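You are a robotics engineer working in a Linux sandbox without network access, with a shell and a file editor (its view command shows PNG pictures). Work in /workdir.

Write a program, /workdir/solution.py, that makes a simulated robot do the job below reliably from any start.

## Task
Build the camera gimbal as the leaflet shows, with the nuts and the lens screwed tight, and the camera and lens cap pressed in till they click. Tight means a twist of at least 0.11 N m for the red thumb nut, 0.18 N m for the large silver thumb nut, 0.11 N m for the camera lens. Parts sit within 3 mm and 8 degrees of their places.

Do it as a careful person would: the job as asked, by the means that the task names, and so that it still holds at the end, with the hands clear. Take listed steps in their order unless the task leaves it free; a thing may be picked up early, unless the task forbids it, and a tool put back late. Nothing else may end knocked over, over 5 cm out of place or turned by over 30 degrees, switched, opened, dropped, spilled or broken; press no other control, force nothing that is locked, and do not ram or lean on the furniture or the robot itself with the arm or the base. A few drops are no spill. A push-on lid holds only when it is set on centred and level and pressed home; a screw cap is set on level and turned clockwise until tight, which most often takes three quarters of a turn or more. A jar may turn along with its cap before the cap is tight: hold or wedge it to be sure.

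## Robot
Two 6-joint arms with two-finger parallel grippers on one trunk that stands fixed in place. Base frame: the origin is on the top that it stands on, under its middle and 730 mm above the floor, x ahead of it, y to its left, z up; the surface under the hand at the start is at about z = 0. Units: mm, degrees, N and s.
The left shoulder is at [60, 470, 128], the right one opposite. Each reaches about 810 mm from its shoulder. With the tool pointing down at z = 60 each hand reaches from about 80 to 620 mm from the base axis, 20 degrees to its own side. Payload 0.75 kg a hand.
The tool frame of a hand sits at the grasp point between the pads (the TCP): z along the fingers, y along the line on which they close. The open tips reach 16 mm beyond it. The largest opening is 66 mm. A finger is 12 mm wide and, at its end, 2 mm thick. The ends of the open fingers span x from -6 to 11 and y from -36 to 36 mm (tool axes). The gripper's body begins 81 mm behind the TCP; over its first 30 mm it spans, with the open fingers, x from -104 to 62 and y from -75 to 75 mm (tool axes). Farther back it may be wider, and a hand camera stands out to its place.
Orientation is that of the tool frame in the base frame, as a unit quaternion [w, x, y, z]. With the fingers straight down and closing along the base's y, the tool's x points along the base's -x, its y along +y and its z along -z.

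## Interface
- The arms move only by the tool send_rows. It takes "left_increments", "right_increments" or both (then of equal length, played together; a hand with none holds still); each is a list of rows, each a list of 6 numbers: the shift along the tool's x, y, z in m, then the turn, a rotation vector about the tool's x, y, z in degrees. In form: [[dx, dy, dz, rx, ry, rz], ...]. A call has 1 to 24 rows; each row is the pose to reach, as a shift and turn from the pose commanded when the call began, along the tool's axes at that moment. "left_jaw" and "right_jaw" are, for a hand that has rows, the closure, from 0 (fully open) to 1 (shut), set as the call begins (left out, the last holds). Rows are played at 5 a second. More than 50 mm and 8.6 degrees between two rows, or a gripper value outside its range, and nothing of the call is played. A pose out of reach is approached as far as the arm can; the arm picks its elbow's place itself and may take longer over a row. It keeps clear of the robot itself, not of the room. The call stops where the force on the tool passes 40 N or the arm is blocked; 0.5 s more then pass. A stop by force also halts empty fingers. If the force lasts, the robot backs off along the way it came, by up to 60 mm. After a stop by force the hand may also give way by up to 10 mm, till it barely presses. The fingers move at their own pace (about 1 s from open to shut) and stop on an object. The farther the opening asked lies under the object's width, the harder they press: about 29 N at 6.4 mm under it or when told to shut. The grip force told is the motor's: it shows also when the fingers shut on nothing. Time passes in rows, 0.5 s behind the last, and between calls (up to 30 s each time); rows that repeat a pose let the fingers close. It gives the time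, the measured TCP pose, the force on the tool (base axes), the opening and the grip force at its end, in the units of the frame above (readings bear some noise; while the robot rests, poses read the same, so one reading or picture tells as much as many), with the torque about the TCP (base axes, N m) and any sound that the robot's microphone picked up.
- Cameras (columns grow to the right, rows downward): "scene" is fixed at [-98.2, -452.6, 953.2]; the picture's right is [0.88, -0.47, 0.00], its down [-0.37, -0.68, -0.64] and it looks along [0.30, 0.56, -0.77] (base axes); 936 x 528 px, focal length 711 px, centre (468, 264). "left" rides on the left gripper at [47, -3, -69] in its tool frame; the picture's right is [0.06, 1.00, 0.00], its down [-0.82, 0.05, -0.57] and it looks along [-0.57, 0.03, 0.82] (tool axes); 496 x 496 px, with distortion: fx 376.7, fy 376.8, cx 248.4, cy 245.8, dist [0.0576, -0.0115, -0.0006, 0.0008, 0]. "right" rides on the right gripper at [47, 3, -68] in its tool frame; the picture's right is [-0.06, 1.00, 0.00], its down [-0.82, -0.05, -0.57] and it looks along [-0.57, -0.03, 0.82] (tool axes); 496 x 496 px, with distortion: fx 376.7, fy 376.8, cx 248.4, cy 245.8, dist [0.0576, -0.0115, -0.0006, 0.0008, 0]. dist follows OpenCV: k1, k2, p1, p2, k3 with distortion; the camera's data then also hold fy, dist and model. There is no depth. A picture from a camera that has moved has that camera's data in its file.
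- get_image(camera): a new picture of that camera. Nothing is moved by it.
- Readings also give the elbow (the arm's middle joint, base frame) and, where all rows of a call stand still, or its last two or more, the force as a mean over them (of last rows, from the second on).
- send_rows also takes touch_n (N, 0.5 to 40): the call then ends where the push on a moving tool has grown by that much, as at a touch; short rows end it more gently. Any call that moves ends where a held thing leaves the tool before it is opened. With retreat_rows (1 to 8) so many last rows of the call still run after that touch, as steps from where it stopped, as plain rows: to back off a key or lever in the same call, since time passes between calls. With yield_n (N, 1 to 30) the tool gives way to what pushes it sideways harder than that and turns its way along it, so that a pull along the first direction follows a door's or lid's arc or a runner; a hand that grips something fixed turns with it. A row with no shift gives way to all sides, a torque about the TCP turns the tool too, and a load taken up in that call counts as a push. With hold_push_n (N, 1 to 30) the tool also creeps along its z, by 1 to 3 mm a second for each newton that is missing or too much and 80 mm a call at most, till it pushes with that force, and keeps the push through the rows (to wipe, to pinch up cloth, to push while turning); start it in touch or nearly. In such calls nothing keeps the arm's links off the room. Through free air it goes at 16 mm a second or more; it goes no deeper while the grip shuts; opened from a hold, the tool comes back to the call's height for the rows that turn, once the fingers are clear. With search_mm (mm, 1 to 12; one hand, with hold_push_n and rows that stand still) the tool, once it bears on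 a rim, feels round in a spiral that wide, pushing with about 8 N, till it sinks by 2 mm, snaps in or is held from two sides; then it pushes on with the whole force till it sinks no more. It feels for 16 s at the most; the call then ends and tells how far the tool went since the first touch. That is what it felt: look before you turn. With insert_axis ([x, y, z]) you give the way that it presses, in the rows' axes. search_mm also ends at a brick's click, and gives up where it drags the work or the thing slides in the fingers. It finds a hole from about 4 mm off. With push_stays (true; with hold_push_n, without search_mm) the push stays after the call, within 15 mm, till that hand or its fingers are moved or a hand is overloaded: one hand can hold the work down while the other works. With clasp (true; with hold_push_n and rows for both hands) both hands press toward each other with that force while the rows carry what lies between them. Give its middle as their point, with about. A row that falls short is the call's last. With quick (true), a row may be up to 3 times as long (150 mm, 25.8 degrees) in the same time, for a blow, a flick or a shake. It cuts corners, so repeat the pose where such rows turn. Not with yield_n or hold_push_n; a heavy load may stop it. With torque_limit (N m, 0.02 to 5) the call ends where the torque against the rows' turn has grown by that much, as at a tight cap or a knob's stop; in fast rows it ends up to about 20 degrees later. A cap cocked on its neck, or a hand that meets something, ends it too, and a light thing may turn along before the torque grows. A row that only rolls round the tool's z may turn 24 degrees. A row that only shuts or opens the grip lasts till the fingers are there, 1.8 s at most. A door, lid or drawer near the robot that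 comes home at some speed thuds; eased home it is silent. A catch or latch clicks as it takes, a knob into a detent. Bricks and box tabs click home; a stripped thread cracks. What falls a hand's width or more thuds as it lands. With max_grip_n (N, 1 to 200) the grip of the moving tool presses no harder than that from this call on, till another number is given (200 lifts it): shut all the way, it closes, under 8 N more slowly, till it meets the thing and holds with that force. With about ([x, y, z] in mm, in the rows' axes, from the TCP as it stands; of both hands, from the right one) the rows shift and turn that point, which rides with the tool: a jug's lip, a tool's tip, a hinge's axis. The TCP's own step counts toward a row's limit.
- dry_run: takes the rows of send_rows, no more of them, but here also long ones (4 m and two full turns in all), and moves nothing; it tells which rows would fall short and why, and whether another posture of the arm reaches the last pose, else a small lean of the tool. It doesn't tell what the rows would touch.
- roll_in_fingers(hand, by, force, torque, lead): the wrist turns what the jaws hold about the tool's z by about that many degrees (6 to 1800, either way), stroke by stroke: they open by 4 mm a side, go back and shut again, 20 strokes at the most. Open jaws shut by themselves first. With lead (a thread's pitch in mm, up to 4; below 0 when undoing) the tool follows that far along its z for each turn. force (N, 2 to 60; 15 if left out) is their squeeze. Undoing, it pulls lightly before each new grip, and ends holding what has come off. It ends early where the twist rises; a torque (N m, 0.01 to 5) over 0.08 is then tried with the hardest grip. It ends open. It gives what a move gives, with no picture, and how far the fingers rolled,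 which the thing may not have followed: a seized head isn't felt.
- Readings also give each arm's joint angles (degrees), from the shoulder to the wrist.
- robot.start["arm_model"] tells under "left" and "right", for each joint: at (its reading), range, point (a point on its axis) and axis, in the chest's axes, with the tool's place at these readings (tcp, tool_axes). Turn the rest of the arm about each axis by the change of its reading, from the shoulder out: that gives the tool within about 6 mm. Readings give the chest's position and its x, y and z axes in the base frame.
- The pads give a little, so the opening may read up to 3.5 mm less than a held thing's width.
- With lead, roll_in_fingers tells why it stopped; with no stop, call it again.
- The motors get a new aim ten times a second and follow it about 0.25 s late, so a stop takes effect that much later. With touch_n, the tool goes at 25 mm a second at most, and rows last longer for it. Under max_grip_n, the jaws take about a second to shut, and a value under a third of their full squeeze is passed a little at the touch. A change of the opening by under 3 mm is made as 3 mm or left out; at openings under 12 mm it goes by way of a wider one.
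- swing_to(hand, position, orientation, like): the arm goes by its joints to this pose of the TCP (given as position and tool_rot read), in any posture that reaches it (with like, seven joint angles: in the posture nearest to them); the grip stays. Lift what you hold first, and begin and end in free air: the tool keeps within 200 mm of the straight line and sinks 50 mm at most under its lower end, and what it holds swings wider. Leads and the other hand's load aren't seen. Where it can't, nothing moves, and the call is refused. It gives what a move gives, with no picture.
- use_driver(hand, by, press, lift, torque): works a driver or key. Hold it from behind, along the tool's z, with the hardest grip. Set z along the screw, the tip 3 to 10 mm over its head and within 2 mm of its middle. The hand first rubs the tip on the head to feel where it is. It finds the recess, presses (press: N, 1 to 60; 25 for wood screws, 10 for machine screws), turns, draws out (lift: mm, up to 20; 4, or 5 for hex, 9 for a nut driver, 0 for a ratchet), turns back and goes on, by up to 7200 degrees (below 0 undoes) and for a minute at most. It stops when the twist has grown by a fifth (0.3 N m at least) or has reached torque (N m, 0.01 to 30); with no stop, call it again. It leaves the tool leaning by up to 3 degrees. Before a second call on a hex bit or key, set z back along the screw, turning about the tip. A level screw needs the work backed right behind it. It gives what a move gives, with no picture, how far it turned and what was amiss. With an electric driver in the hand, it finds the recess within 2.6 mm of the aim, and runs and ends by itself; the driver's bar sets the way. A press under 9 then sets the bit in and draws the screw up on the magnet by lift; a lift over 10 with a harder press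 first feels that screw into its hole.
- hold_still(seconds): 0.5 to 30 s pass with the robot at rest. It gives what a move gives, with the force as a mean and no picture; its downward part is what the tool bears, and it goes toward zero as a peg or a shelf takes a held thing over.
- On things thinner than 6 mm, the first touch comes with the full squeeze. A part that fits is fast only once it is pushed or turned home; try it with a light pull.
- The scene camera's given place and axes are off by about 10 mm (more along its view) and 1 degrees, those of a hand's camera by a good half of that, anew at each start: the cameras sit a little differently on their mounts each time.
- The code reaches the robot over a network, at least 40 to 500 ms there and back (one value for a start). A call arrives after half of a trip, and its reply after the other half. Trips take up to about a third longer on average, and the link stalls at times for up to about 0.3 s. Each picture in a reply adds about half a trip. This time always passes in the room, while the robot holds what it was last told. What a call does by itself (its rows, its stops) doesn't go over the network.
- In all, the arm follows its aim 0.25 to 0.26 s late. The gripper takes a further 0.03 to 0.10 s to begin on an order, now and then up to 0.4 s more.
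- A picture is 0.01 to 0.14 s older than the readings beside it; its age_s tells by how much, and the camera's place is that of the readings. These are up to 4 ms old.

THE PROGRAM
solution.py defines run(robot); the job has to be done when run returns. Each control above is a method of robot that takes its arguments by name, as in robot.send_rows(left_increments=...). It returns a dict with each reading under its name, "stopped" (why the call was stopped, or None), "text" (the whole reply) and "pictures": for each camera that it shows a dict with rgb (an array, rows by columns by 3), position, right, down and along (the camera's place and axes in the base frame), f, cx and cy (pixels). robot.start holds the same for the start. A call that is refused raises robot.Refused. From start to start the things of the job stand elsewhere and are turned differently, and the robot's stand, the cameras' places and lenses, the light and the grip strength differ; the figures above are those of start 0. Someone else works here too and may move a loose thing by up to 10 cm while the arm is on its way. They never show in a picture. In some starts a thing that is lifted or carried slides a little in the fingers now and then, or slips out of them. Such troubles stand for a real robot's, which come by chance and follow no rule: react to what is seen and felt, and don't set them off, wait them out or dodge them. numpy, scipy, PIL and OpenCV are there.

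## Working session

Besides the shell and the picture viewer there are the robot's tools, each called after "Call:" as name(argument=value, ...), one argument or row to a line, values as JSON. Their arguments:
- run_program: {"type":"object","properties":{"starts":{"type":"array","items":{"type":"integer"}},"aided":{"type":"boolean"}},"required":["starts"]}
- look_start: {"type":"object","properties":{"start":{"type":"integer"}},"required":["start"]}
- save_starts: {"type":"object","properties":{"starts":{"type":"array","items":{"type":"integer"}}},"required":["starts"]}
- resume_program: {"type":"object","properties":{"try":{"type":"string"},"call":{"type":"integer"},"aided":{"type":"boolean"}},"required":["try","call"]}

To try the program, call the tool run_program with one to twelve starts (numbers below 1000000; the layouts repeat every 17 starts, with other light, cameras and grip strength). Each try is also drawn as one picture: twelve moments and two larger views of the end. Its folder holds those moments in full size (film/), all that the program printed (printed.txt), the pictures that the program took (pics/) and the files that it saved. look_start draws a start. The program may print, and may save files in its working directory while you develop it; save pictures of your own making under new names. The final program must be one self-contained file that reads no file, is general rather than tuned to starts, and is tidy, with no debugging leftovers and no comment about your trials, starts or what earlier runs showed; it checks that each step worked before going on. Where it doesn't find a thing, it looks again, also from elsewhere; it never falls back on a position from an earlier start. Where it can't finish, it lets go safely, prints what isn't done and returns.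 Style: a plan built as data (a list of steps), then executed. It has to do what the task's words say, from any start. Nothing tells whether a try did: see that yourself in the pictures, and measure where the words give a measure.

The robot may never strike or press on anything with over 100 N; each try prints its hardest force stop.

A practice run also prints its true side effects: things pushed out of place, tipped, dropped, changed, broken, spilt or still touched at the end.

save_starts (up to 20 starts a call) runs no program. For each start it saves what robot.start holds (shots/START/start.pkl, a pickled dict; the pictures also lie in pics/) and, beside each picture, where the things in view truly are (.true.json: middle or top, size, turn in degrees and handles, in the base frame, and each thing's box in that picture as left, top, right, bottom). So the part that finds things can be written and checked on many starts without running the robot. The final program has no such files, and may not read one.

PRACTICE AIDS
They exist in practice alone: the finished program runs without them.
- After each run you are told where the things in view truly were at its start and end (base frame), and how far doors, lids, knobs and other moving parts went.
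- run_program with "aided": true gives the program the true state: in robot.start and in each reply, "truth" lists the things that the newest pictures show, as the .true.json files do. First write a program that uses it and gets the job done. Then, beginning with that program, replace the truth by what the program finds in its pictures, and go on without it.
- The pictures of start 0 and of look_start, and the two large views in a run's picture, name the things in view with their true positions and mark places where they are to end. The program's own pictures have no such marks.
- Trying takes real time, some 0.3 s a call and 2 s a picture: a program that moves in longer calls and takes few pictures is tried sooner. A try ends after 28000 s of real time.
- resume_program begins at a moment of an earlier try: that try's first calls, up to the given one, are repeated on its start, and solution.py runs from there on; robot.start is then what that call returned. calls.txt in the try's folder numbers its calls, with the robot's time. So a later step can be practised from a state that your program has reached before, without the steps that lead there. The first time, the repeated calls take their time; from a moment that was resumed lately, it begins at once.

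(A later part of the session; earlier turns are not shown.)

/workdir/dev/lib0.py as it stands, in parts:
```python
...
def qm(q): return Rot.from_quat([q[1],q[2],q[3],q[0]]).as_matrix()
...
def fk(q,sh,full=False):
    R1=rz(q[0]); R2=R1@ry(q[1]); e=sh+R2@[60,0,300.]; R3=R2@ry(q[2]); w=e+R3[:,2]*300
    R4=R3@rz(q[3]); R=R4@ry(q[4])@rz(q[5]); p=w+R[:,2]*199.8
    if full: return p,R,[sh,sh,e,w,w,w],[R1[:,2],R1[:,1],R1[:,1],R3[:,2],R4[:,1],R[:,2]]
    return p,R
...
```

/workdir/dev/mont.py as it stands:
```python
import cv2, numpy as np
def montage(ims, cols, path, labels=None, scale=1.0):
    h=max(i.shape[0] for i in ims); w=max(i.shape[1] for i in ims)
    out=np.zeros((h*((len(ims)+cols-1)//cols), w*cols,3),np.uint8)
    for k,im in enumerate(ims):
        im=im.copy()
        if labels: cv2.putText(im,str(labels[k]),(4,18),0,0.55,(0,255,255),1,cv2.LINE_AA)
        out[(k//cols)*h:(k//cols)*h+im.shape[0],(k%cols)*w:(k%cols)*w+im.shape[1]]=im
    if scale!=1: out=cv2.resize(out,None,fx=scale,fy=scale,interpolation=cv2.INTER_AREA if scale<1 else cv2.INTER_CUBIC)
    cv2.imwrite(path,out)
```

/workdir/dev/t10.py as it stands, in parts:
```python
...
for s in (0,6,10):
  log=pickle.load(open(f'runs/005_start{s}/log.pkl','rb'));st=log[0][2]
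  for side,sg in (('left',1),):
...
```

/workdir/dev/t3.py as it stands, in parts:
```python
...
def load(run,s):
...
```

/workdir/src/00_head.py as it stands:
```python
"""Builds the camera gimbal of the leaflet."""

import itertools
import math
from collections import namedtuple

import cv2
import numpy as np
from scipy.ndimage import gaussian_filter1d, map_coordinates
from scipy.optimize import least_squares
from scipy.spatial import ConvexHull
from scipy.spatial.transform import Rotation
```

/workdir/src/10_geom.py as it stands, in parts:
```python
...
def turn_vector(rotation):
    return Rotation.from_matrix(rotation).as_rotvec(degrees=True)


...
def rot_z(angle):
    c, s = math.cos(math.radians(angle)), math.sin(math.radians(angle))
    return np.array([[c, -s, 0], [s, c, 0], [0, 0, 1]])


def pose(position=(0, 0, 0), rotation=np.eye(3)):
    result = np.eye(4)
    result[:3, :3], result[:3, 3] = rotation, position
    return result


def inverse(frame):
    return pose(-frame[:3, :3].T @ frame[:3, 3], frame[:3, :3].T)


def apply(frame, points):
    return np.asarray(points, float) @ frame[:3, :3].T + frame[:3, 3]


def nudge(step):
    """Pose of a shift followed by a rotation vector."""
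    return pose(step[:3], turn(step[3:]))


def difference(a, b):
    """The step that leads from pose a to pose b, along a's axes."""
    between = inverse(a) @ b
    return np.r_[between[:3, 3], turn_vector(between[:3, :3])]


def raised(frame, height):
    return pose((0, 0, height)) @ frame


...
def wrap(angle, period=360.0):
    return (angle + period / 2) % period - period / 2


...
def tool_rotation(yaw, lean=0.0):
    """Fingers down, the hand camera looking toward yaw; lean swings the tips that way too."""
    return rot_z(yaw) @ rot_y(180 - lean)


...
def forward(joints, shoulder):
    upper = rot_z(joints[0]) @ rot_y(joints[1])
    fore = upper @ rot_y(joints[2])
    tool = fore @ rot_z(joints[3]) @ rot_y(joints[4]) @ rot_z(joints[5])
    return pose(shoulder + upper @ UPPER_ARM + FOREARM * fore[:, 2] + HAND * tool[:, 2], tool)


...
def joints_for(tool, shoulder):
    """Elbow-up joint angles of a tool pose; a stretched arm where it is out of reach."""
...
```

View /workdir/start0/pics/000_scene.png

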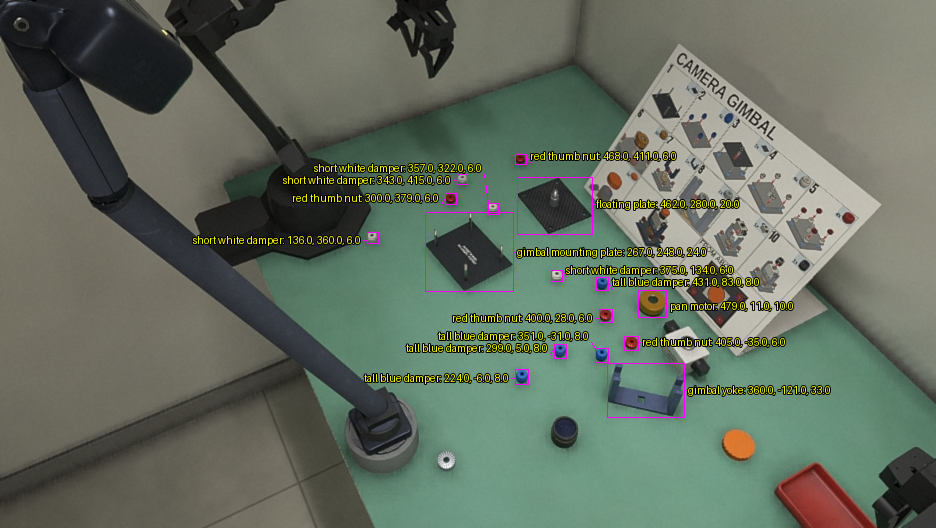

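```bash
cd /workdir && ls view runs/004_start0 runs/004_start0/pics | head -120; cat dev/t7.py dev/t8.py dev/t3.py; cat dev/e5.py
```

```text
runs/004_start0:
calls.txt
film
film.png
log.pkl
pics
printed.txt
solution.py

runs/004_start0/pics:
000_left.json
000_left.png
000_right.json
000_right.png
000_scene.json
000_scene.png
004_right.json
004_right.png
006_right.json
006_right.png
011_right.json
011_right.png
017_right.json
017_right.png
022_right.json
022_right.png
027_right.json
027_right.png
032_right.json
032_right.png
037_right.json
037_right.png
042_right.json
042_right.png
047_right.json
047_right.png
052_right.json
052_right.png
057_right.json
057_right.png
063_left.json
063_left.png
068_left.json
068_left.png
073_left.json
073_left.png
078_left.json
078_left.png
083_left.json
083_left.png
088_left.json
088_left.png
093_left.json
093_left.png
098_left.json
098_left.png
103_left.json
103_left.png
108_left.json
108_left.png
113_left.json
113_left.png
118_left.json
118_left.png

view:
a.png
b.png
scenes0.png
scenes1.png
scenes2.png
# joint BA of start 0 over runs 005, 006 -> calibrated views for shape measurement
import sys
exec(open('src/00_head.py').read()+open('src/10_geom.py').read())
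from lib0 import proj,camR,qm,pickle,json
from t3 import blobs
T=[(t['name'].split()[0 if 'red' in t['name'] else 1],np.array(t['centre'])) for t in json.load(open('shots/0/pics/000_scene.true.json'))['things'] if 'damper' in t['name'] or 'red' in t['name']]
X0=np.array([t[1] for t in T]);V=[]
def add(run,side,pic,p,w,st):
    Rc=nearest_rotation(np.array(st['arm_model'][side]['tool_axes'])@camR(st['pictures'][side]))
    sh=np.array([60,470.*(1 if side=='left' else -1),0])+st['chest position']
    q=joints_for(pose(p,camR(pic)@Rc.T),sh)
    U=proj(X0,pic['position'],camR(pic),pic);dep=(X0-pic['position'])@camR(pic)[:,2];obs=[]
    for k,uv,ar in blobs(pic['rgb']):
        d=np.array([np.linalg.norm(U[j]-uv) if T[j][0]==k and dep[j]>0 else 1e9 for j in range(len(T))]); j=np.argsort(d)
        if d[j[0]]<60 and d[j[1]]>1.6*d[j[0]]: obs.append((j[0],uv))
    V.append(dict(run=run,side=side,q=q,sh=sh,Rc=Rc,obs=obs,pic=pic,w=w))
for run in ('005','006'):
    log=pickle.load(open(f'runs/{run}_start0/log.pkl','rb'));st=log[0][2];n0=len(V)
    for n,kw,r in log:
        if n=='send_rows': last=r
        if n=='get_image': s=kw['camera'];add(run,s,r['pictures'][s],last[s+'_position'],last[s+'_width'],st)
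for l in pickle.load(open('runs/004_start0/log.pkl','rb')): add('004',l['side'],l['pic'],l['p'],l['w'],st)
M0={'left':[5.39,4.77,-1.92,-.27,.61,-.24],'right':[0,1.91,1.9,.04,-.53,-.03]}
def cam(v,x):
    c=x[:15] if v['side']=='left' else x[15:30]
    t=forward(v['q']+c[:6],v['sh']+c[6:9])
    return t,t@pose(np.array([47,-3 if v['side']=='left' else 3,-68.5])+c[9:12],v['Rc']@turn(c[12:15]))
def res(x,o=False):
    X=X0+np.c_[x[30:].reshape(-1,2),np.zeros(len(X0))];r=[]
    for v in V:
        if v['obs']:
            C=cam(v,x)[1]; r.append(proj(X[[o[0] for o in v['obs']]],C[:3,3],C[:3,:3],v['pic'])-np.array([o[1] for o in v['obs']]))
    if o: return np.concatenate(r)
    return np.r_[np.concatenate(r).ravel(),x[30:],(x[9:15]-M0['left'])*3,(x[24:30]-M0['right'])*3,x[:9]/10,x[15:24]/10]
f=least_squares(res,np.zeros(30+2*len(X0)),loss='soft_l1',f_scale=.5)
np.set_printoptions(suppress=True,precision=2,linewidth=200)
print(f.x[:15],f.x[15:30],f.x[30:],np.percentile(np.linalg.norm(res(f.x,True),axis=1),[50,90]))
for v in V: v['tool'],v['cam']=cam(v,f.x)
pickle.dump(([v for v in V if v['run']!='005'],X0+np.c_[f.x[30:].reshape(-1,2),np.zeros(len(X0))],T),open('dev/views0.pkl','wb'))
import sys
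exec(open('src/00_head.py').read()+open('src/10_geom.py').read()+open('dev/vis0.py').read())
from lib0 import proj,pickle
from mont import montage
np.set_printoptions(suppress=True,precision=2,linewidth=200)
V,X0,T=pickle.load(open('dev/views0.pkl','rb'))
PM=(1,-1)
def disc(r,z,at=(0,0)): return lathe([(r,z),(r,z+.02)],at,24)
SH={
'base':(lambda t,sx,sy,r,L,W,h:[box((-L,L),(-W,W),(0,t))]+[lathe([(r,t),(r,h-1),(r-.8,h)],(a*sx,b*sy),12) for a in PM for b in PM],[5,48,37,2.5,62,50,47],[267,248,96]),
'float':(lambda t,sx,sy,rh,L,W,r1,z1,s,z2,r3,h:[box((-L,L),(-W,W),(0,t)),lathe([(r1,t),(r1,z1)]),box((-s,s),(-s,s),(z1,z2)),lathe([(r3,z2),(r3,h-1),(r3-1,h)],n=16)]+[disc(rh,t,(a*sx,b*sy)) for a in PM for b in PM],[3,48,37,3.2,56,46,7.5,22,5,28,4,40],[462,280,-90]),
'yoke':(lambda t,L,W,xi,z1,h,sl,hs:[box((-L,L),(-W,W),(0,t)),box((-hs,hs),(-hs,hs),(t,t+.02))]+[box((a*xi,a*L),(-W,W),(t,z1)) for a in PM]+[box((a*xi,a*L),(b*sl,b*W),(z1,h)) for a in PM for b in PM],[6,48,14,38,52,66,8.5,5.5],[360,-121,138]),
'cam':(lambda L,W,h,r,hm,rg,TL,TW,z0,z1,c:[np.r_[box((-L,L),(-W+c,W-c),(c,h-c)),box((-L+c,L-c),(-W,W),(c,h-c)),box((-L+c,L-c),(-W+c,W-c),(0,h))],lathe([(r,h),(r,hm-1.2),(r-1.2,hm)]),disc(rg,hm)]+[box((a*L,a*TL),(-TW,TW),(z0,z1)) for a in PM],[28,22,38,12,44,9.3,48,8,20,36,1.5],[462,-89.9,85.6]),
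'lens':(lambda r,h,rg,r2,z2:[lathe([(r,z2),(r,h)]),lathe([(r2,0),(r2,z2)]),disc(rg,h)],[17,28,14,17.5,19],[227.8,-114.7,0]),
'cap':(lambda r,h:[lathe([(r,0),(r,h)])],[20,10],[436.6,-245,0]),
'motor':(lambda r,h,rh,z0:[lathe([(r,z0),(r,h)]),disc(rh,h)],[21,20,8,3],[479,11,0]),
'silver':(lambda r,h,rh:[lathe([(r,0),(r,h)]),disc(rh,h)],[13,12,4.5],[62.7,-73.5,0]),
'red':(lambda r,h,rh:[lathe([(r,0),(r,h)]),disc(rh,h)],[10,12,3],[*X0[8,:2],0]),
'white':(lambda r,h,rh,r0,z1,z2:[lathe([(r0,0),(r,z1),(r,z2),(r0,h)]),disc(rh,h)],[9,12,3,7.3,3,9],[*X0[1,:2],0]),
'blue':(lambda r,h,rh,r0,z1,z2:[lathe([(r0,0),(r,z1),(r,z2),(r0,h)]),disc(rh,h)],[9,16,3,7.3,4,12],[*X0[0,:2],0]),
}
def run(name,nshow=4):
    fn,p0,x0=SH[name]; x=np.r_[x0,p0].astype(float); x00=x.copy()
    def P(x): return pose((x[0],x[1],-.6),rot_z(x[2]))
    W=[]
    for v in V:
        c=apply(inverse(v['cam']),[x[0],x[1],15]); 
        if c[2]>0 and np.linalg.norm(c)<(260 if name in('base','float','yoke') else 200) and max(abs(c[:2]/c[2]))<.5: v['F']=features(v['pic']['rgb']); W.append(v)
    for L in (12,9,6,6,4,3,2,2) if name in('lens','cap','silver') else (6,4,3,2,2):
        S=[Solid(p) for p in fn(*x[3:])]; obs=[]
        for v in W:
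            eye=apply(inverse(P(x)),v['cam'][:3,3]); FG=fingers(v['w']); pr=lambda X:proj(apply(P(x),X),v['cam'][:3,3],v['cam'][:3,:3],v['pic'])
            for si,s in enumerate(S):
                e,t=s.outline(eye,2); X,D=s.at(e,t); ok=np.ones(len(X),bool)
                for o in S:
                    if o is not s: ok&=~o.hides(X,eye,-.05)
                ti=inverse(v['tool'])
                for g in FG: ok&=~g.hides(apply(ti@P(x),X),apply(ti,v['cam'][:3,3]),1.)
                U=pr(X); D=pr(X+.1*D)-U; D/=np.linalg.norm(D,axis=1)[:,None]; N=np.c_[D[:,1],-D[:,0]]
                ok&=(U>5).all(1)&(U<490).all(1)
                if not ok.any(): continue
                d,q=edges(v['F'],U[ok],N[ok],L); g=q>.8
                obs.append((v,si,e[ok][g],t[ok][g],(U[ok]+d[:,None]*N[ok])[g],N[ok][g]))
        def res(y):
            pts=fn(*y[3:]); r=[((proj(apply(P(y),S[si].at(e,t,pts[si])[0]),v['cam'][:3,3],v['cam'][:3,:3],v['pic'])-E)*N).sum(1) for v,si,e,t,E,N in obs]
            return np.r_[np.concatenate(r),(y-x00)[3:]*(10 if L>8 else .5),(y-x00)[:3]*.01]
        f=least_squares(res,x,loss='cauchy',f_scale=max(.7,L/4),max_nfev=8); x=f.x
    print(name,len(W),dict(zip(['x','y','yaw']+list(fn.__code__.co_varnames[:len(p0)]),x.round(2).tolist())),np.percentile(abs(f.fun),[50,80]))
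    ims=[];pts=fn(*x[3:])
    for v in sorted(W,key=lambda v:-sum(len(o[2]) for o in obs if o[0] is v)/np.linalg.norm(v['cam'][:2,3]-x[:2])**0/np.linalg.norm(v['cam'][:3,3]-[x[0],x[1],0]))[:nshow]:
        U=np.concatenate([proj(apply(P(x),S[si].at(e,t,pts[si])[0]),v['cam'][:3,3],v['cam'][:3,:3],v['pic']) for vv,si,e,t,E,N in obs if vv is v])
        c=(U.min(0)+U.max(0))/2; k=480/((U.max(0)-U.min(0)).max()+20); M=np.array([[-k,0,240+k*c[0]],[0,-k,240+k*c[1]]])
        im=cv2.warpAffine((255*(v['pic']['rgb'][:,:,::-1]/255.)**.7).astype(np.uint8),M,(480,480),flags=cv2.INTER_CUBIC)
        for u in U@M[:,:2].T+M[:,2]: cv2.circle(im,tuple(np.round(u*8).astype(int)),8,(0,255,255),-1,cv2.LINE_AA,3)
        ims.append(im)
    return ims
n=int(sys.argv[1]);ims=[]
for name in sys.argv[2:]: ims+=run(name,n)
montage(ims,6,'view/a.png',scale=.66)
from lib0 import *
from t2 import chroma
import sys
def blobs(rgb):
    a,b,g,t=chroma(rgb)
    m=((a>0.14)|(b>0.2)).astype(np.uint8)
    n,lab,st,ce=cv2.connectedComponentsWithStats(m)
    out=[]
    for i in range(1,n):
        x,y,w,h,ar=st[i]
        if ar<100 or ar>9000 or x<3 or y<3 or x+w>493 or y+h>493: continue
        c=max(cv2.findContours((lab==i).astype(np.uint8),cv2.RETR_EXTERNAL,cv2.CHAIN_APPROX_NONE)[0],key=len)
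        hull=cv2.convexHull(c); M=cv2.moments(hull)
        if cv2.contourArea(c)<0.92*M['m00'] or max(w,h)>1.5*min(w,h): continue
        k=lab==i; A,B,G=np.median(a[k]),np.median(b[k]),np.median(g[k])
        kind='blue' if B>0.55 and A<0.1 else 'red' if A>0.9 and B>-0.1 else 'white' if 0.18<A<0.6 and 0<B<0.35 and G>-1.0 else None
        if kind: out.append((kind,np.array([M['m10'],M['m01']])/M['m00'],M['m00']))
    return out
def load(run,s):
    log=pickle.load(open(f'{run}/log.pkl','rb'))
    T=[(t['name'].split()[0 if 'red' in t['name'] else 1],np.array(t['centre'])) for t in json.load(open(f'shots/{s}/pics/000_scene.true.json'))['things'] if 'damper' in t['name'] or 'red' in t['name']]
    V=[];last=None;prevq={}
    for n,kw,r in log:
        if n=='send_rows': last=r
        if n=='get_image':
            side=kw['camera']; pic=r['pictures'][side]; sh=np.array([60,470.*(1 if side=='left' else -1),0])+log[0][2]['chest position']
            p=np.array(last[side+'_position']);R=qm(last[side+'_tool_rot']); q=ik(p,R,sh)
            B=blobs(pic['rgb']); cp,cR=pic['position'],camR(pic)
            U=proj(np.array([t[1] for t in T]),cp,cR,pic); dep=(np.array([t[1] for t in T])-cp)@cR[:,2]
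            obs=[]
            for k,uv,ar in B:
                d=np.array([np.linalg.norm(U[j]-uv) if T[j][0]==k and dep[j]>0 else 1e9 for j in range(len(T))]); j=np.argsort(d)
                if d[j[0]]<60 and d[j[1]]>1.6*d[j[0]]: obs.append((j[0],uv,ar))
            V.append(dict(side=side,q=q,p=p,R=R,cp=cp,cR=cR,obs=obs,sh=sh,pic={k:v for k,v in pic.items() if k!='rgb'},F=last[side+'_mean force'] if side+'_mean force' in last else last[side+'_force']))
    return T,V
if __name__=='__main__':
  for s in (0,6,10):
    T,V=load(f'runs/005_start{s}',s); pickle.dump((T,V),open(f'dev/ba{s}.pkl','wb'))
    print(s,[len(v['obs']) for v in V])
def run(robot):
    st=robot.start; side='left'; sh=np.array([60,470.,0])+st['chest position']
    def rd(r): 
        q=r[side+'_tool_rot']; return pose(r[side+'_position'],Rotation.from_quat([*q[1:],q[0]]).as_matrix())
    S={'aim':rd(st)}; log=[]
    def send(qs,tag):
        rows=[difference(S['aim'],forward(q,sh))*[.001,.001,.001,1,1,1] for q in qs]
        r=robot.send_rows(left_increments=[[float(x) for x in row] for row in rows]); S['aim']=forward(qs[-1],sh)
        q=joints_for(rd(r),sh); log.append((tag,qs[-1],q,r['left_position'],r['left_force'],r['clock'])); return q
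    q0=joints_for(S['aim'],sh); q1=joints_for(pose([280,150,100],tool_rotation(-30)),sh)
    send([q0+(q1-q0)*k/12 for k in range(1,13)]+[q1]*3,'go')
    q=q1.copy()
    for j,step,n in ((0,.05,22),(1,.1,24),(2,.08,22),(3,.1,16),(4,.1,16),(5,.15,12)):
        for d in [1]*n+[-1]*n:
            q=q.copy(); q[j]+=d*step; send([q],j)
    for k in range(4): send([q]*5,'rest')
    import pickle; pickle.dump(log,open('log.pkl','wb'))
```

```bash
cd /workdir && python3 -c "
import cv2,sys
sys.path.insert(0,'dev')
from mont import montage
ims=[cv2.imread(f'runs/004_start0/pics/{n}_right.png') for n in ('004','006','011','017','022','027')]
montage(ims,3,'view/a.png',['004','006','011','017','022','027'])
"; ls runs/003_start0/pics; cat runs/004_start0/calls.txt | head -20
```

```text
000_left.json
000_left.png
000_right.json
000_right.png
000_scene.json
000_scene.png
002_left.json
002_left.png
005_left.json
005_left.png
007_left.json
007_left.png
009_left.json
009_left.png
012_left.json
012_left.png
014_left.json
014_left.png
1 2.0 s send_rows
2 5.0 s send_rows
3 5.3 s get_image
4 7.7 s send_rows
5 7.9 s get_image
6 10.2 s send_rows
7 12.4 s send_rows
8 14.3 s send_rows
9 14.6 s get_image
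10 16.2 s send_rows
11 19.7 s send_rows
12 21.5 s send_rows
13 21.8 s get_image
14 23.4 s send_rows
15 26.8 s send_rows
16 28.7 s send_rows
17 29.0 s get_image
18 30.7 s send_rows
19 34.1 s send_rows
20 36.1 s send_rows
```

View /workdir/view/a.png

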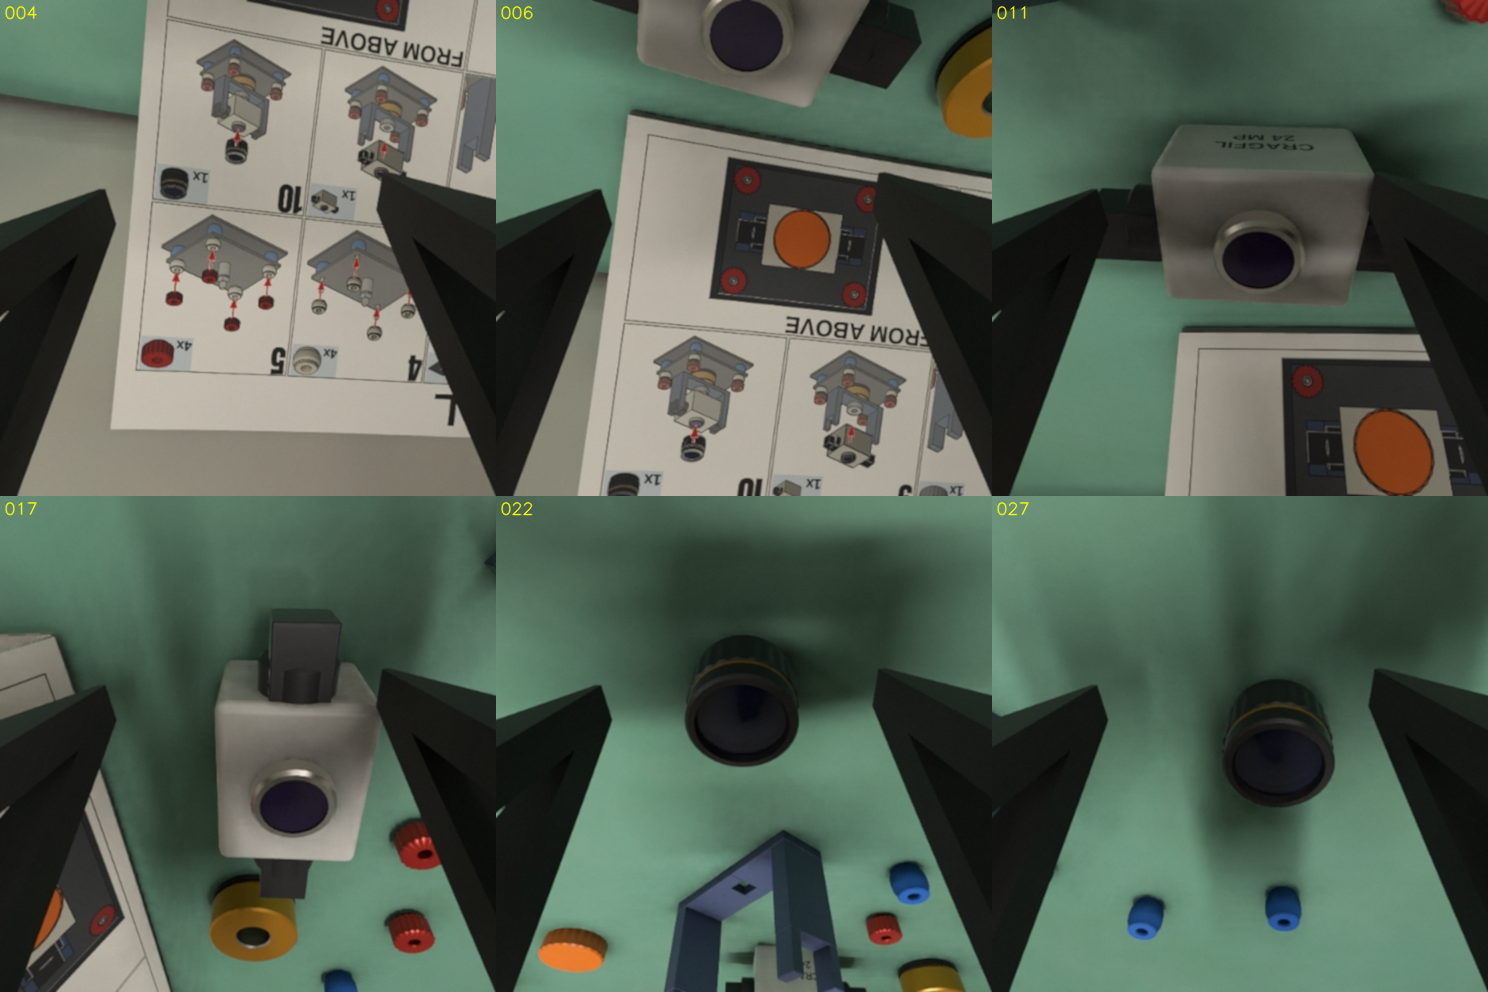

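```bash
cd /workdir && cat > dev/t11.py <<'EOF'
exec(open('src/00_head.py').read()+open('src/10_geom.py').read())
from lib0 import pickle,qm,fk
import matplotlib; matplotlib.use('Agg'); import matplotlib.pyplot as plt
np.set_printoptions(suppress=True,precision=2,linewidth=200)
D={}
for s in (0,6,10):
    log=pickle.load(open(f'runs/005_start{s}/log.pkl','rb'));st=log[0][2]
    for side in ('left','right'):
        sh=np.array([60,470.*(1 if side=='left' else -1),0])+st['chest position']
        aim=pose(st[side+'_position'],qm(st[side+'_tool_rot'])); out=[]
        for n,kw,r in log[1:]:
            if n!='send_rows' or side+'_increments' not in kw: continue
            rows=np.array(kw[side+'_increments'])*[1000,1000,1000,1,1,1]
            path=np.array([joints_for(aim@nudge(x),sh) for x in [np.zeros(6)]+list(rows)])
            aim=aim@nudge(rows[-1]); q=joints_for(pose(r[side+'_position'],qm(r[side+'_tool_rot'])),sh)
            p,R,P,A=fk(q,sh,True); F=np.array(r.get(side+'_mean force',r[side+'_force']));M=np.array(r[side+'_moment'])
            tau=np.array([a@(np.cross((p-o)/1000,F)+M) for o,a in zip(P,A)])
            d=np.zeros(6)
            for j in range(6):
                for k in range(len(path)-1,-1,-1):
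                    if abs(path[-1,j]-path[k,j])>3: d[j]=np.sign(path[-1,j]-path[k,j]);break
            out.append(np.r_[q,wrap(path[-1]-q),tau,d,(P[2]-sh)@rot_z(q[0])[:,0],(P[3]-P[2])@rot_z(q[0])[:,0],(p-P[3])@rot_z(q[0])[:,0]])
        D[s,side]=np.array(out)
print(log[5][2]['text'] if log[5][0]=='send_rows' else log[4][2]['text'])
fig,ax=plt.subplots(2,6,figsize=(20,8))
for k,v in D.items():
    for j in range(6):
        ax[0,j].plot(v[:,6+j],v[:,12+j],'.',label=str(k),ms=3); ax[0,j].set_xlim(-3,3)
        ax[1,j].scatter(v[:,24]+v[:,25] if j<2 else v[:,25] if j==2 else v[:,26],v[:,6+j],c=v[:,18+j],s=6,cmap='jet'); ax[1,j].set_ylim(-3,2)
ax[0,0].legend();plt.tight_layout();plt.savefig('view/a.png',dpi=75)
pickle.dump(D,open('dev/lag.pkl','wb'))
EOF
python3 dev/t11.py
```

```text
Traceback (most recent call last):
  File "/workdir/dev/t11.py", line 3, in <module>
    import matplotlib; matplotlib.use('Agg'); import matplotlib.pyplot as plt
    ^^^^^^^^^^^^^^^^^
ModuleNotFoundError: No module named 'matplotlib'
```

```bash
cd /workdir && cat > dev/plot.py <<'EOF'
import cv2,numpy as np
from mont import montage
COL=[(200,0,0),(0,0,220),(0,150,0),(0,140,230),(160,0,160),(130,130,0),(0,0,0),(120,120,120)]
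def plot(series,title='',xl=None,yl=None,w=320,h=260,line=False):
    im=np.full((h,w,3),255,np.uint8)
    X=np.concatenate([np.asarray(s[0],float) for s in series]);Y=np.concatenate([np.asarray(s[1],float) for s in series])
    xl=xl or (X.min()-1e-6,X.max()+1e-6); yl=yl or (Y.min()-1e-6,Y.max()+1e-6)
    f=lambda x,y:(int(38+(x-xl[0])/(xl[1]-xl[0])*(w-46)),int(h-18-(y-yl[0])/(yl[1]-yl[0])*(h-36)))
    def ticks(l):
        s=10**np.floor(np.log10((l[1]-l[0])/3)); s*=[k for k in (1,2,5,10) if (l[1]-l[0])/(s*k)<=7][0]
        return np.arange(np.ceil(l[0]/s),np.floor(l[1]/s)+1)*s
    for t in ticks(xl): cv2.line(im,f(t,yl[0]),f(t,yl[1]),(225,225,225)); cv2.putText(im,f'{t:.4g}',(f(t,0)[0]-10,h-4),0,.35,(0,0,0),1,cv2.LINE_AA)
    for t in ticks(yl): cv2.line(im,f(xl[0],t),f(xl[1],t),(225,225,225)); cv2.putText(im,f'{t:.4g}',(2,f(xl[0],t)[1]+4),0,.35,(0,0,0),1,cv2.LINE_AA)
    for k,s in enumerate(series):
        P=[f(x,y) for x,y in zip(s[0],s[1]) if np.isfinite(x+y) and abs(x)<1e6 and abs(y)<1e6]
        for p in P: cv2.circle(im,p,2,COL[k%8],-1)
        if line and P: cv2.polylines(im,[np.array(P)],False,COL[k%8],1,cv2.LINE_AA)
    cv2.putText(im,title,(40,13),0,.45,(0,0,0),1,cv2.LINE_AA); return im
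EOF
sed -i '/matplotlib/d;/^fig,ax/,$d' dev/t11.py && cat >> dev/t11.py <<'EOF'
from plot import *
ims=[plot([(v[:,6+j],v[:,12+j]) for v in D.values()],f'tau vs lag j{j+1}',xl=(-3,3)) for j in range(6)]
A=np.concatenate(list(D.values()))
ims+=[plot([((A[:,24]+A[:,25] if j<2 else A[:,25] if j==2 else A[:,26])[A[:,18+j]==d],A[A[:,18+j]==d,6+j]) for d in (1,-1)],f'lag vs lever j{j+1}',yl=(-3,2)) for j in range(6)]
montage(ims,6,'view/a.png')
pickle.dump(D,open('dev/lag.pkl','wb'))
EOF
python3 dev/t11.py
```

```text
clock: 10.8
left_position: [300.6, 299.6, 152.8]
left_tool_rot: [0.004, -0.001, 1.0, 0.001]
left_force: [0.4, -1.0, 1.3]
left_mean force: [0.17, -0.32, 1.42]
left_moment: [0.03, 0.1, -0.01]
left_width: 46.0
left_grasp_force: 0.0
left_joint angles: [35.6, -10.3, 0.0, 116.1, -0.4, 73.9, 35.7]
left_elbow: [64.1, 467.0, 434.0]
right_position: [350.9, -400.6, 216.5]
right_tool_rot: [-0.01, 0.001, 1.0, 0.005]
right_force: [3.1, 1.8, 1.3]
right_mean force: [2.93, 1.01, 0.66]
right_moment: [-0.01, 0.03, 0.03]
right_width: 66.0
right_grasp_force: 0.0
right_joint angles: [12.9, -10.7, 0.0, 104.1, 0.9, 87.6, 12.9]
right_elbow: [63.1, -469.1, 434.1]
left joints allow a turn about the tool's z of: [210.0, -140.0]
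chest position: [-0.0, 0.2, 128.1]
chest axes: [[1.0, 0.0, 0.0], [0.0, 1.0, 0.0], [0.0, 0.0, 1.0]]
```

View /workdir/view/a.png

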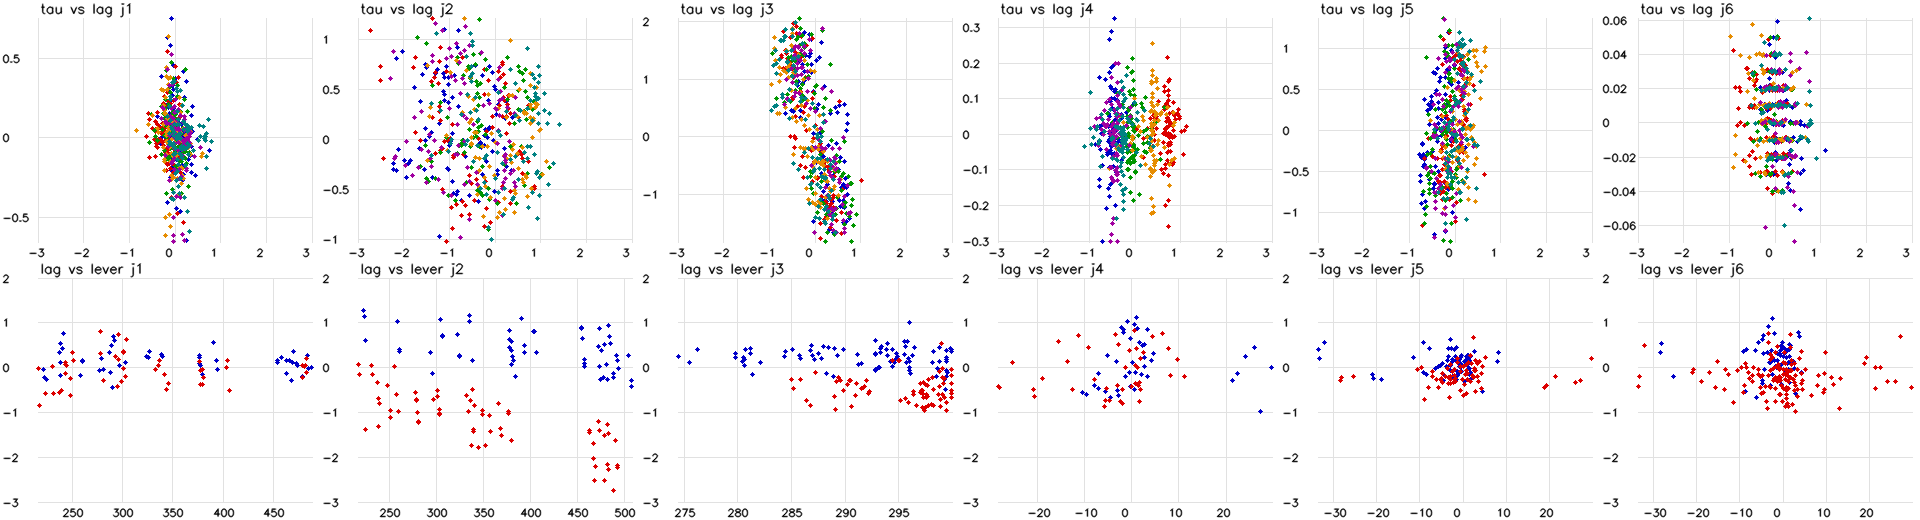

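```bash
cd /workdir && cat > dev/xarm.py <<'EOF'
import pickle, time, os
np.set_printoptions(suppress=True,precision=2,linewidth=200)
CAL0={'left':[-.34,.4,-.18,1.03,-.07,-.42,-.22,-.56,.1,5.36,4.81,-1.84,-.29,.58,-.31],'right':[.77,.26,-.15,-2.53,-.15,.51,-.38,1.67,-1.11,-.26,1.83,2.0,.06,-.44,.13]}
class XArm:
    def __init__(s,robot,side):
        s.robot,s.side=robot,side; s.sh=np.array([60,470.*(1 if side=='left' else -1),0])+robot.start['chest position'] if 'chest position' in robot.start else np.array([59.8,470.*(1 if side=='left' else -1),127.9])
        s.e=np.array(CAL0[side]); s.read(robot.start); s.aim=s.q.copy()
    def read(s,r):
        s.r=r; q=r[s.side+'_tool_rot']; s.q=joints_for(pose(r[s.side+'_position'],Rotation.from_quat([*q[1:],q[0]]).as_matrix()),s.sh)
        s.w=r[s.side+'_width']; s.F=np.array(r.get(s.side+'_mean force',r[s.side+'_force'])); s.M=np.array(r[s.side+'_moment']); return r
    def true(s,q=None): return forward((s.q if q is None else q)+s.e[:6],s.sh+s.e[6:9])
    def ik(s,T): return joints_for(T,s.sh+s.e[6:9])-s.e[:6]
    def play(s,qs,jaw=None,**kw):
        for i in range(0,len(qs),24):
            part=qs[i:i+24]; A=forward(s.aim,s.sh)
            rows=[[float(x) for x in difference(A,forward(q,s.sh))*[.001,.001,.001,1,1,1]] for q in part]
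            a={s.side+'_increments':rows}
            if jaw is not None: a[s.side+'_jaw']=jaw
            r=s.read(s.robot.send_rows(**a,**kw)); s.aim=np.array(part[-1])
            if r['stopped']: s.aim=s.q.copy(); break
        return r
    def line(s,T,step=25,hold=1,**kw):
        A=forward(s.aim,s.sh); B=forward(s.ik(T),s.sh); d=difference(A,B)
        n=int(max(1,np.ceil(np.linalg.norm(d[:3])/step),np.ceil(np.linalg.norm(d[3:])/7)))
        qs=[joints_for(A@nudge(d*k/n),s.sh) for k in range(1,n+1)]
        return s.play(qs+[qs[-1]]*hold,**kw)
    def swing(s,T):
        B=forward(s.ik(T),s.sh); q=Rotation.from_matrix(B[:3,:3]).as_quat()
        r=s.read(s.robot.swing_to(hand=s.side,position=B[:3,3].tolist(),orientation=[float(q[3]),*map(float,q[:3])])); s.aim=s.ik(T); return r
    def err(s,T): 
        A=s.true(); return np.r_[A[:3,3]-T[:3,3],turn_vector(A[:3,:3]@T[:3,:3].T)]
    def settle(s,T,n=8,tol=.6):
        for k in range(n):
            e=s.err(T)
            if np.linalg.norm(e[:2])<tol and abs(e[2])<1.5: break
            s.play([s.aim+(s.ik(T)-s.q)*.9]*2)
        return k,s.err(T)
    def jaw(s,w,**kw): return s.play([s.aim]*3,jaw=float(np.clip(1-w/66,0,1)),**kw)
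    def look(s): return s.robot.get_image(camera=s.side)
    def say(s,tag):
        t=[l for l in s.r['text'].split('\n') if not l.startswith(('left','right','chest','clock','truth'))]
        print(tag,'t',s.r['clock'],'p',s.true()[:3,3],'w',s.w,'g',s.r[s.side+'_grasp_force'],'F',s.F,'M',s.M,s.r['stopped'],t)
def truth(r,name): return [t for t in r.get('truth',{}).get('things',[]) if name in t['name']] if isinstance(r.get('truth'),dict) else [t for t in r.get('truth',[]) if name in t['name']]
EOF
cat > dev/mk.sh <<'EOF'
#!/bin/bash
# usage: dev/mk.sh dev/eN.py
cat src/00_head.py src/10_geom.py dev/xarm.py "$@" > solution.py; python3 -m py_compile solution.py
EOF
chmod +x dev/mk.sh
cat > dev/e6.py <<'EOF'
def run(robot):
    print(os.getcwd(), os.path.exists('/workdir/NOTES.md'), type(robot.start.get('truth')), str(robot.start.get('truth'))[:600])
    a=XArm(robot,'left'); P=pose((267,248,0),rot_z(96))
    def tool(p,yaw): R=tool_rotation(yaw); return pose(np.array(p)-R@[3.1,0,16.1],R)
    for part,stud,off in (((224,-6),(-46,36),0),((299,5),(-46,-36),2),((431,83),(46,-36),3.5)):
        T=tool((*part,4),-60)
        a.swing(raised(T,70)); a.say('swing'); print(a.err(raised(T,70)))
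        a.jaw(36); a.line(raised(T,25),step=12); print(a.settle(raised(T,25)))
        a.play([a.aim+a.ik(raised(T,z))-a.ik(raised(T,25)) for z in (18,12,6,2,2)]); print(a.err(T),a.settle(T))
        a.jaw(0,max_grip_n=12); a.say('grip'); G=a.true()
        a.line(raised(T,80),step=15); a.say('lift')
        r=a.look(); t=min(truth(r,'blue'),key=lambda t:np.linalg.norm(np.array(t['centre'])-a.true()[:3,3])); print(t, apply(inverse(a.true()),t['centre']), apply(inverse(G),(*part,8)))
        hold=apply(inverse(G),(*part,0)); r=a.look()
        S=apply(P,(*stud,47))+[off,0,0]; R=tool_rotation(-60); U=pose(S-R@hold,R)
        a.line(raised(U,30)); a.line(raised(U,6),step=6); print(a.settle(raised(U,4))); a.say('over'); r=a.look(); print(truth(r,'mounting'))
        a.play([a.aim]*4,hold_push_n=6,search_mm=5); a.say('search'); print(a.err(U)); r=a.look(); print(truth(r,'mounting'),[t['centre'] for t in truth(r,'blue')])
        a.play([a.aim]*10,hold_push_n=4); a.say('push')
        a.jaw(30); a.say('open')
        a.play([joints_for(raised(forward(a.aim,a.sh),z),a.sh) for z in (10,20,30,45,60,75,90)]); a.say('up')
        r=a.look(); print(truth(r,'mounting'),[t['centre'] for t in truth(r,'blue')])
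EOF
dev/mk.sh dev/e6.py
```

```text
(no output)
```

Call:
run_program(
  starts=[0],
  aided=true,
)

```text
start 0: the program ran to its end; ended at 182 s after 99 calls; force stops 0; side effects: none; picture: runs/008_start0/film.png
truly, at the start (base frame, mm): gimbal mounting plate middle [267.0, 248.0, 24.0], turned 96.0 degrees; tall blue damper middle [299.0, 5.0, 8.0], turned 125.0 degrees; short white damper middle [357.0, 322.0, 6.0], turned 93.0 degrees; tall blue damper middle [224.0, -6.0, 8.0], turned -95.0 degrees; short white damper middle [136.0, 360.0, 6.0], turned -109.0 degrees; tall blue damper middle [351.0, -31.0, 8.0], turned 71.0 degrees; short white damper middle [375.0, 134.0, 6.0], turned 172.0 degrees; tall blue damper middle [431.0, 83.0, 8.0], turned 125.0 degrees; short white damper middle [343.0, 415.0, 6.0], turned 126.0 degrees; floating plate middle [462.0, 280.0, 20.0], turned -90.0 degrees; pan motor middle [479.0, 11.0, 10.0], turned -144.0 degrees; gimbal yoke middle [360.0, -121.0, 33.0], turned 138.0 degrees; red thumb nut middle [300.0, 379.0, 6.0], turned 64.0 degrees; red thumb nut middle [400.0, 28.0, 6.0], turned -59.0 degrees; red thumb nut middle [405.0, -35.0, 6.0], turned 101.0 degrees; red thumb nut middle [468.0, 411.0, 6.0], turned -3.0 degrees
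truly, at the end (base frame, mm): gimbal mounting plate middle [269.0, 247.0, 24.0], turned 102.0 degrees; tall blue damper middle [314.0, 209.0, 14.0], turned 126.0 degrees; short white damper middle [357.0, 322.0, 6.0], turned 93.0 degrees; tall blue damper middle [244.0, 194.0, 14.0], turned -91.0 degrees; short white damper middle [136.0, 360.0, 6.0], turned -109.0 degrees; tall blue damper middle [351.0, -31.0, 8.0], turned 71.0 degrees; short white damper middle [375.0, 134.0, 6.0], turned 172.0 degrees; tall blue damper middle [298.0, 279.0, 15.0], turned -89.0 degrees; short white damper middle [343.0, 415.0, 6.0], turned 126.0 degrees; floating plate middle [462.0, 280.0, 20.0], turned -90.0 degrees; pan motor middle [479.0, 11.0, 10.0], turned -144.0 degrees; gimbal yoke middle [360.0, -121.0, 33.0], turned 138.0 degrees; red thumb nut middle [300.0, 379.0, 6.0], turned 64.0 degrees; red thumb nut middle [400.0, 28.0, 6.0], turned -59.0 degrees; red thumb nut middle [405.0, -35.0, 6.0], turned 101.0 degrees; red thumb nut middle [468.0, 411.0, 6.0], turned -3.0 degrees
.0, 8.0]]
push t 117.5 p [308.87 201.58  24.76] w 17.1 g 12.8 F [-1.41  1.31  5.6 ] M [ 0.05 -0.07  0.  ] None []
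open t 120.0 p [308.56 201.39  24.75] w 30.1 g 0.0 F [ 0.03 -0.01  0.67] M [ 0.09  0.04 -0.02] None []
up t 122.2 p [307.41 202.88 103.67] w 30.1 g 0.1 F [-0.1 -0.1 -2. ] M [-0.06 -0.06  0.03] None []
[{'name': 'gimbal mounting plate', 'centre': [265.0, 246.0, 24.0], 'size': [124.0, 100.0, 47.0], 'yaw': 97.0, 'tilt': 0, 'foot_top_z': [0.0, 47.0]}] [[307.0, 205.0, 14.0], [234.0, 196.0, 14.0], [351.0, -31.0, 8.0], [431.0, 83.0, 8.0]]
swing t 124.6 p [429.51  80.94  82.15] w 30.1 g 0.2 F [-5.2  4.2 -1.8] M [-0.04 -0.05 -0.03] None []
[-3.04  0.63 -7.95  0.65  0.66 -0.13]
(7, array([ 0.1 , -0.12,  1.54, -0.14, -0.2 ,  0.11]))
[ 1.82 -2.44 16.53 -1.3  -1.25  0.06] (3, array([-0.22,  0.14,  0.32,  0.33,  0.19,  0.06]))
grip t 146.2 p [433.22  79.95  20.22] w 16.4 g 10.3 F [-1.03  1.07  0.5 ] M [-0.07 -0.01  0.  ] None []
lift t 148.2 p [430.18  83.41  70.93] w 16.4 g 10.9 F [-0.4  0.8 -2.4] M [-0.03 -0.06 -0.02] None []
{'name': 'tall blue damper', 'centre': [427.0, 87.0, 59.0], 'size': [18.0, 18.0, 16.0], 'yaw': 119.0, 'tilt': 3, 'foot_top_z': [51.0, 68.0]} [ 4.07 -0.82 12.17] [ 3.71 -0.42 12.23]
(1, array([0.38, 0.18, 0.26, 0.11, 0.02, 0.3 ]))
over t 155.1 p [304.1  294.72  71.49] w 16.4 g 10.9 F [ 0.5 -0.9  2. ] M [0.07 0.11 0.01] None []
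[{'name': 'gimbal mounting plate', 'centre': [265.0, 246.0, 24.0], 'size': [124.0, 100.0, 47.0], 'yaw': 97.0, 'tilt': 0, 'foot_top_z': [0.0, 47.0]}]
search t 173.1 p [307.44 292.9   66.74] w 16.4 g 10.7 F [ 0.01 -0.66  7.78] M [0.06 0.06 0.  ] None ['the left tool went since the first touch: [3.2, -1.6, -0.6]']
[ 3.72 -1.64 -0.49 -0.15  0.04  0.19]
[{'name': 'gimbal mounting plate', 'centre': [272.0, 247.0, 28.0], 'size': [124.0, 100.0, 47.0], 'yaw': 102.0, 'tilt': 6, 'foot_top_z': [-1.0, 57.0]}] [[316.0, 209.0, 15.0], [246.0, 195.0, 23.0], [351.0, -31.0, 8.0], [305.0, 296.0, 55.0]]
push t 176.2 p [306.95 291.79  66.54] w 16.4 g 10.6 F [-4.58  2.32  5.54] M [ 0.06  0.05 -0.02] None []
open t 178.9 p [306.84 291.69  66.44] w 30.4 g 0.1 F [ 0.05 -0.32  1.43] M [0.02 0.12 0.02] None []
up t 181.1 p [307.66 291.66 144.52] w 30.4 g 0.0 F [ 0.2  0.2 -2. ] M [-0.06 -0.03 -0.02] None []
[{'name': 'gimbal mounting plate', 'centre': [269.0, 247.0, 24.0], 'size': [124.0, 100.0, 47.0], 'yaw': 102.0, 'tilt': 0, 'foot_top_z': [0.0, 47.0]}] [[314.0, 209.0, 14.0], [244.0, 194.0, 14.0], [351.0, -31.0, 8.0], [298.0, 279.0, 15.0]]
```

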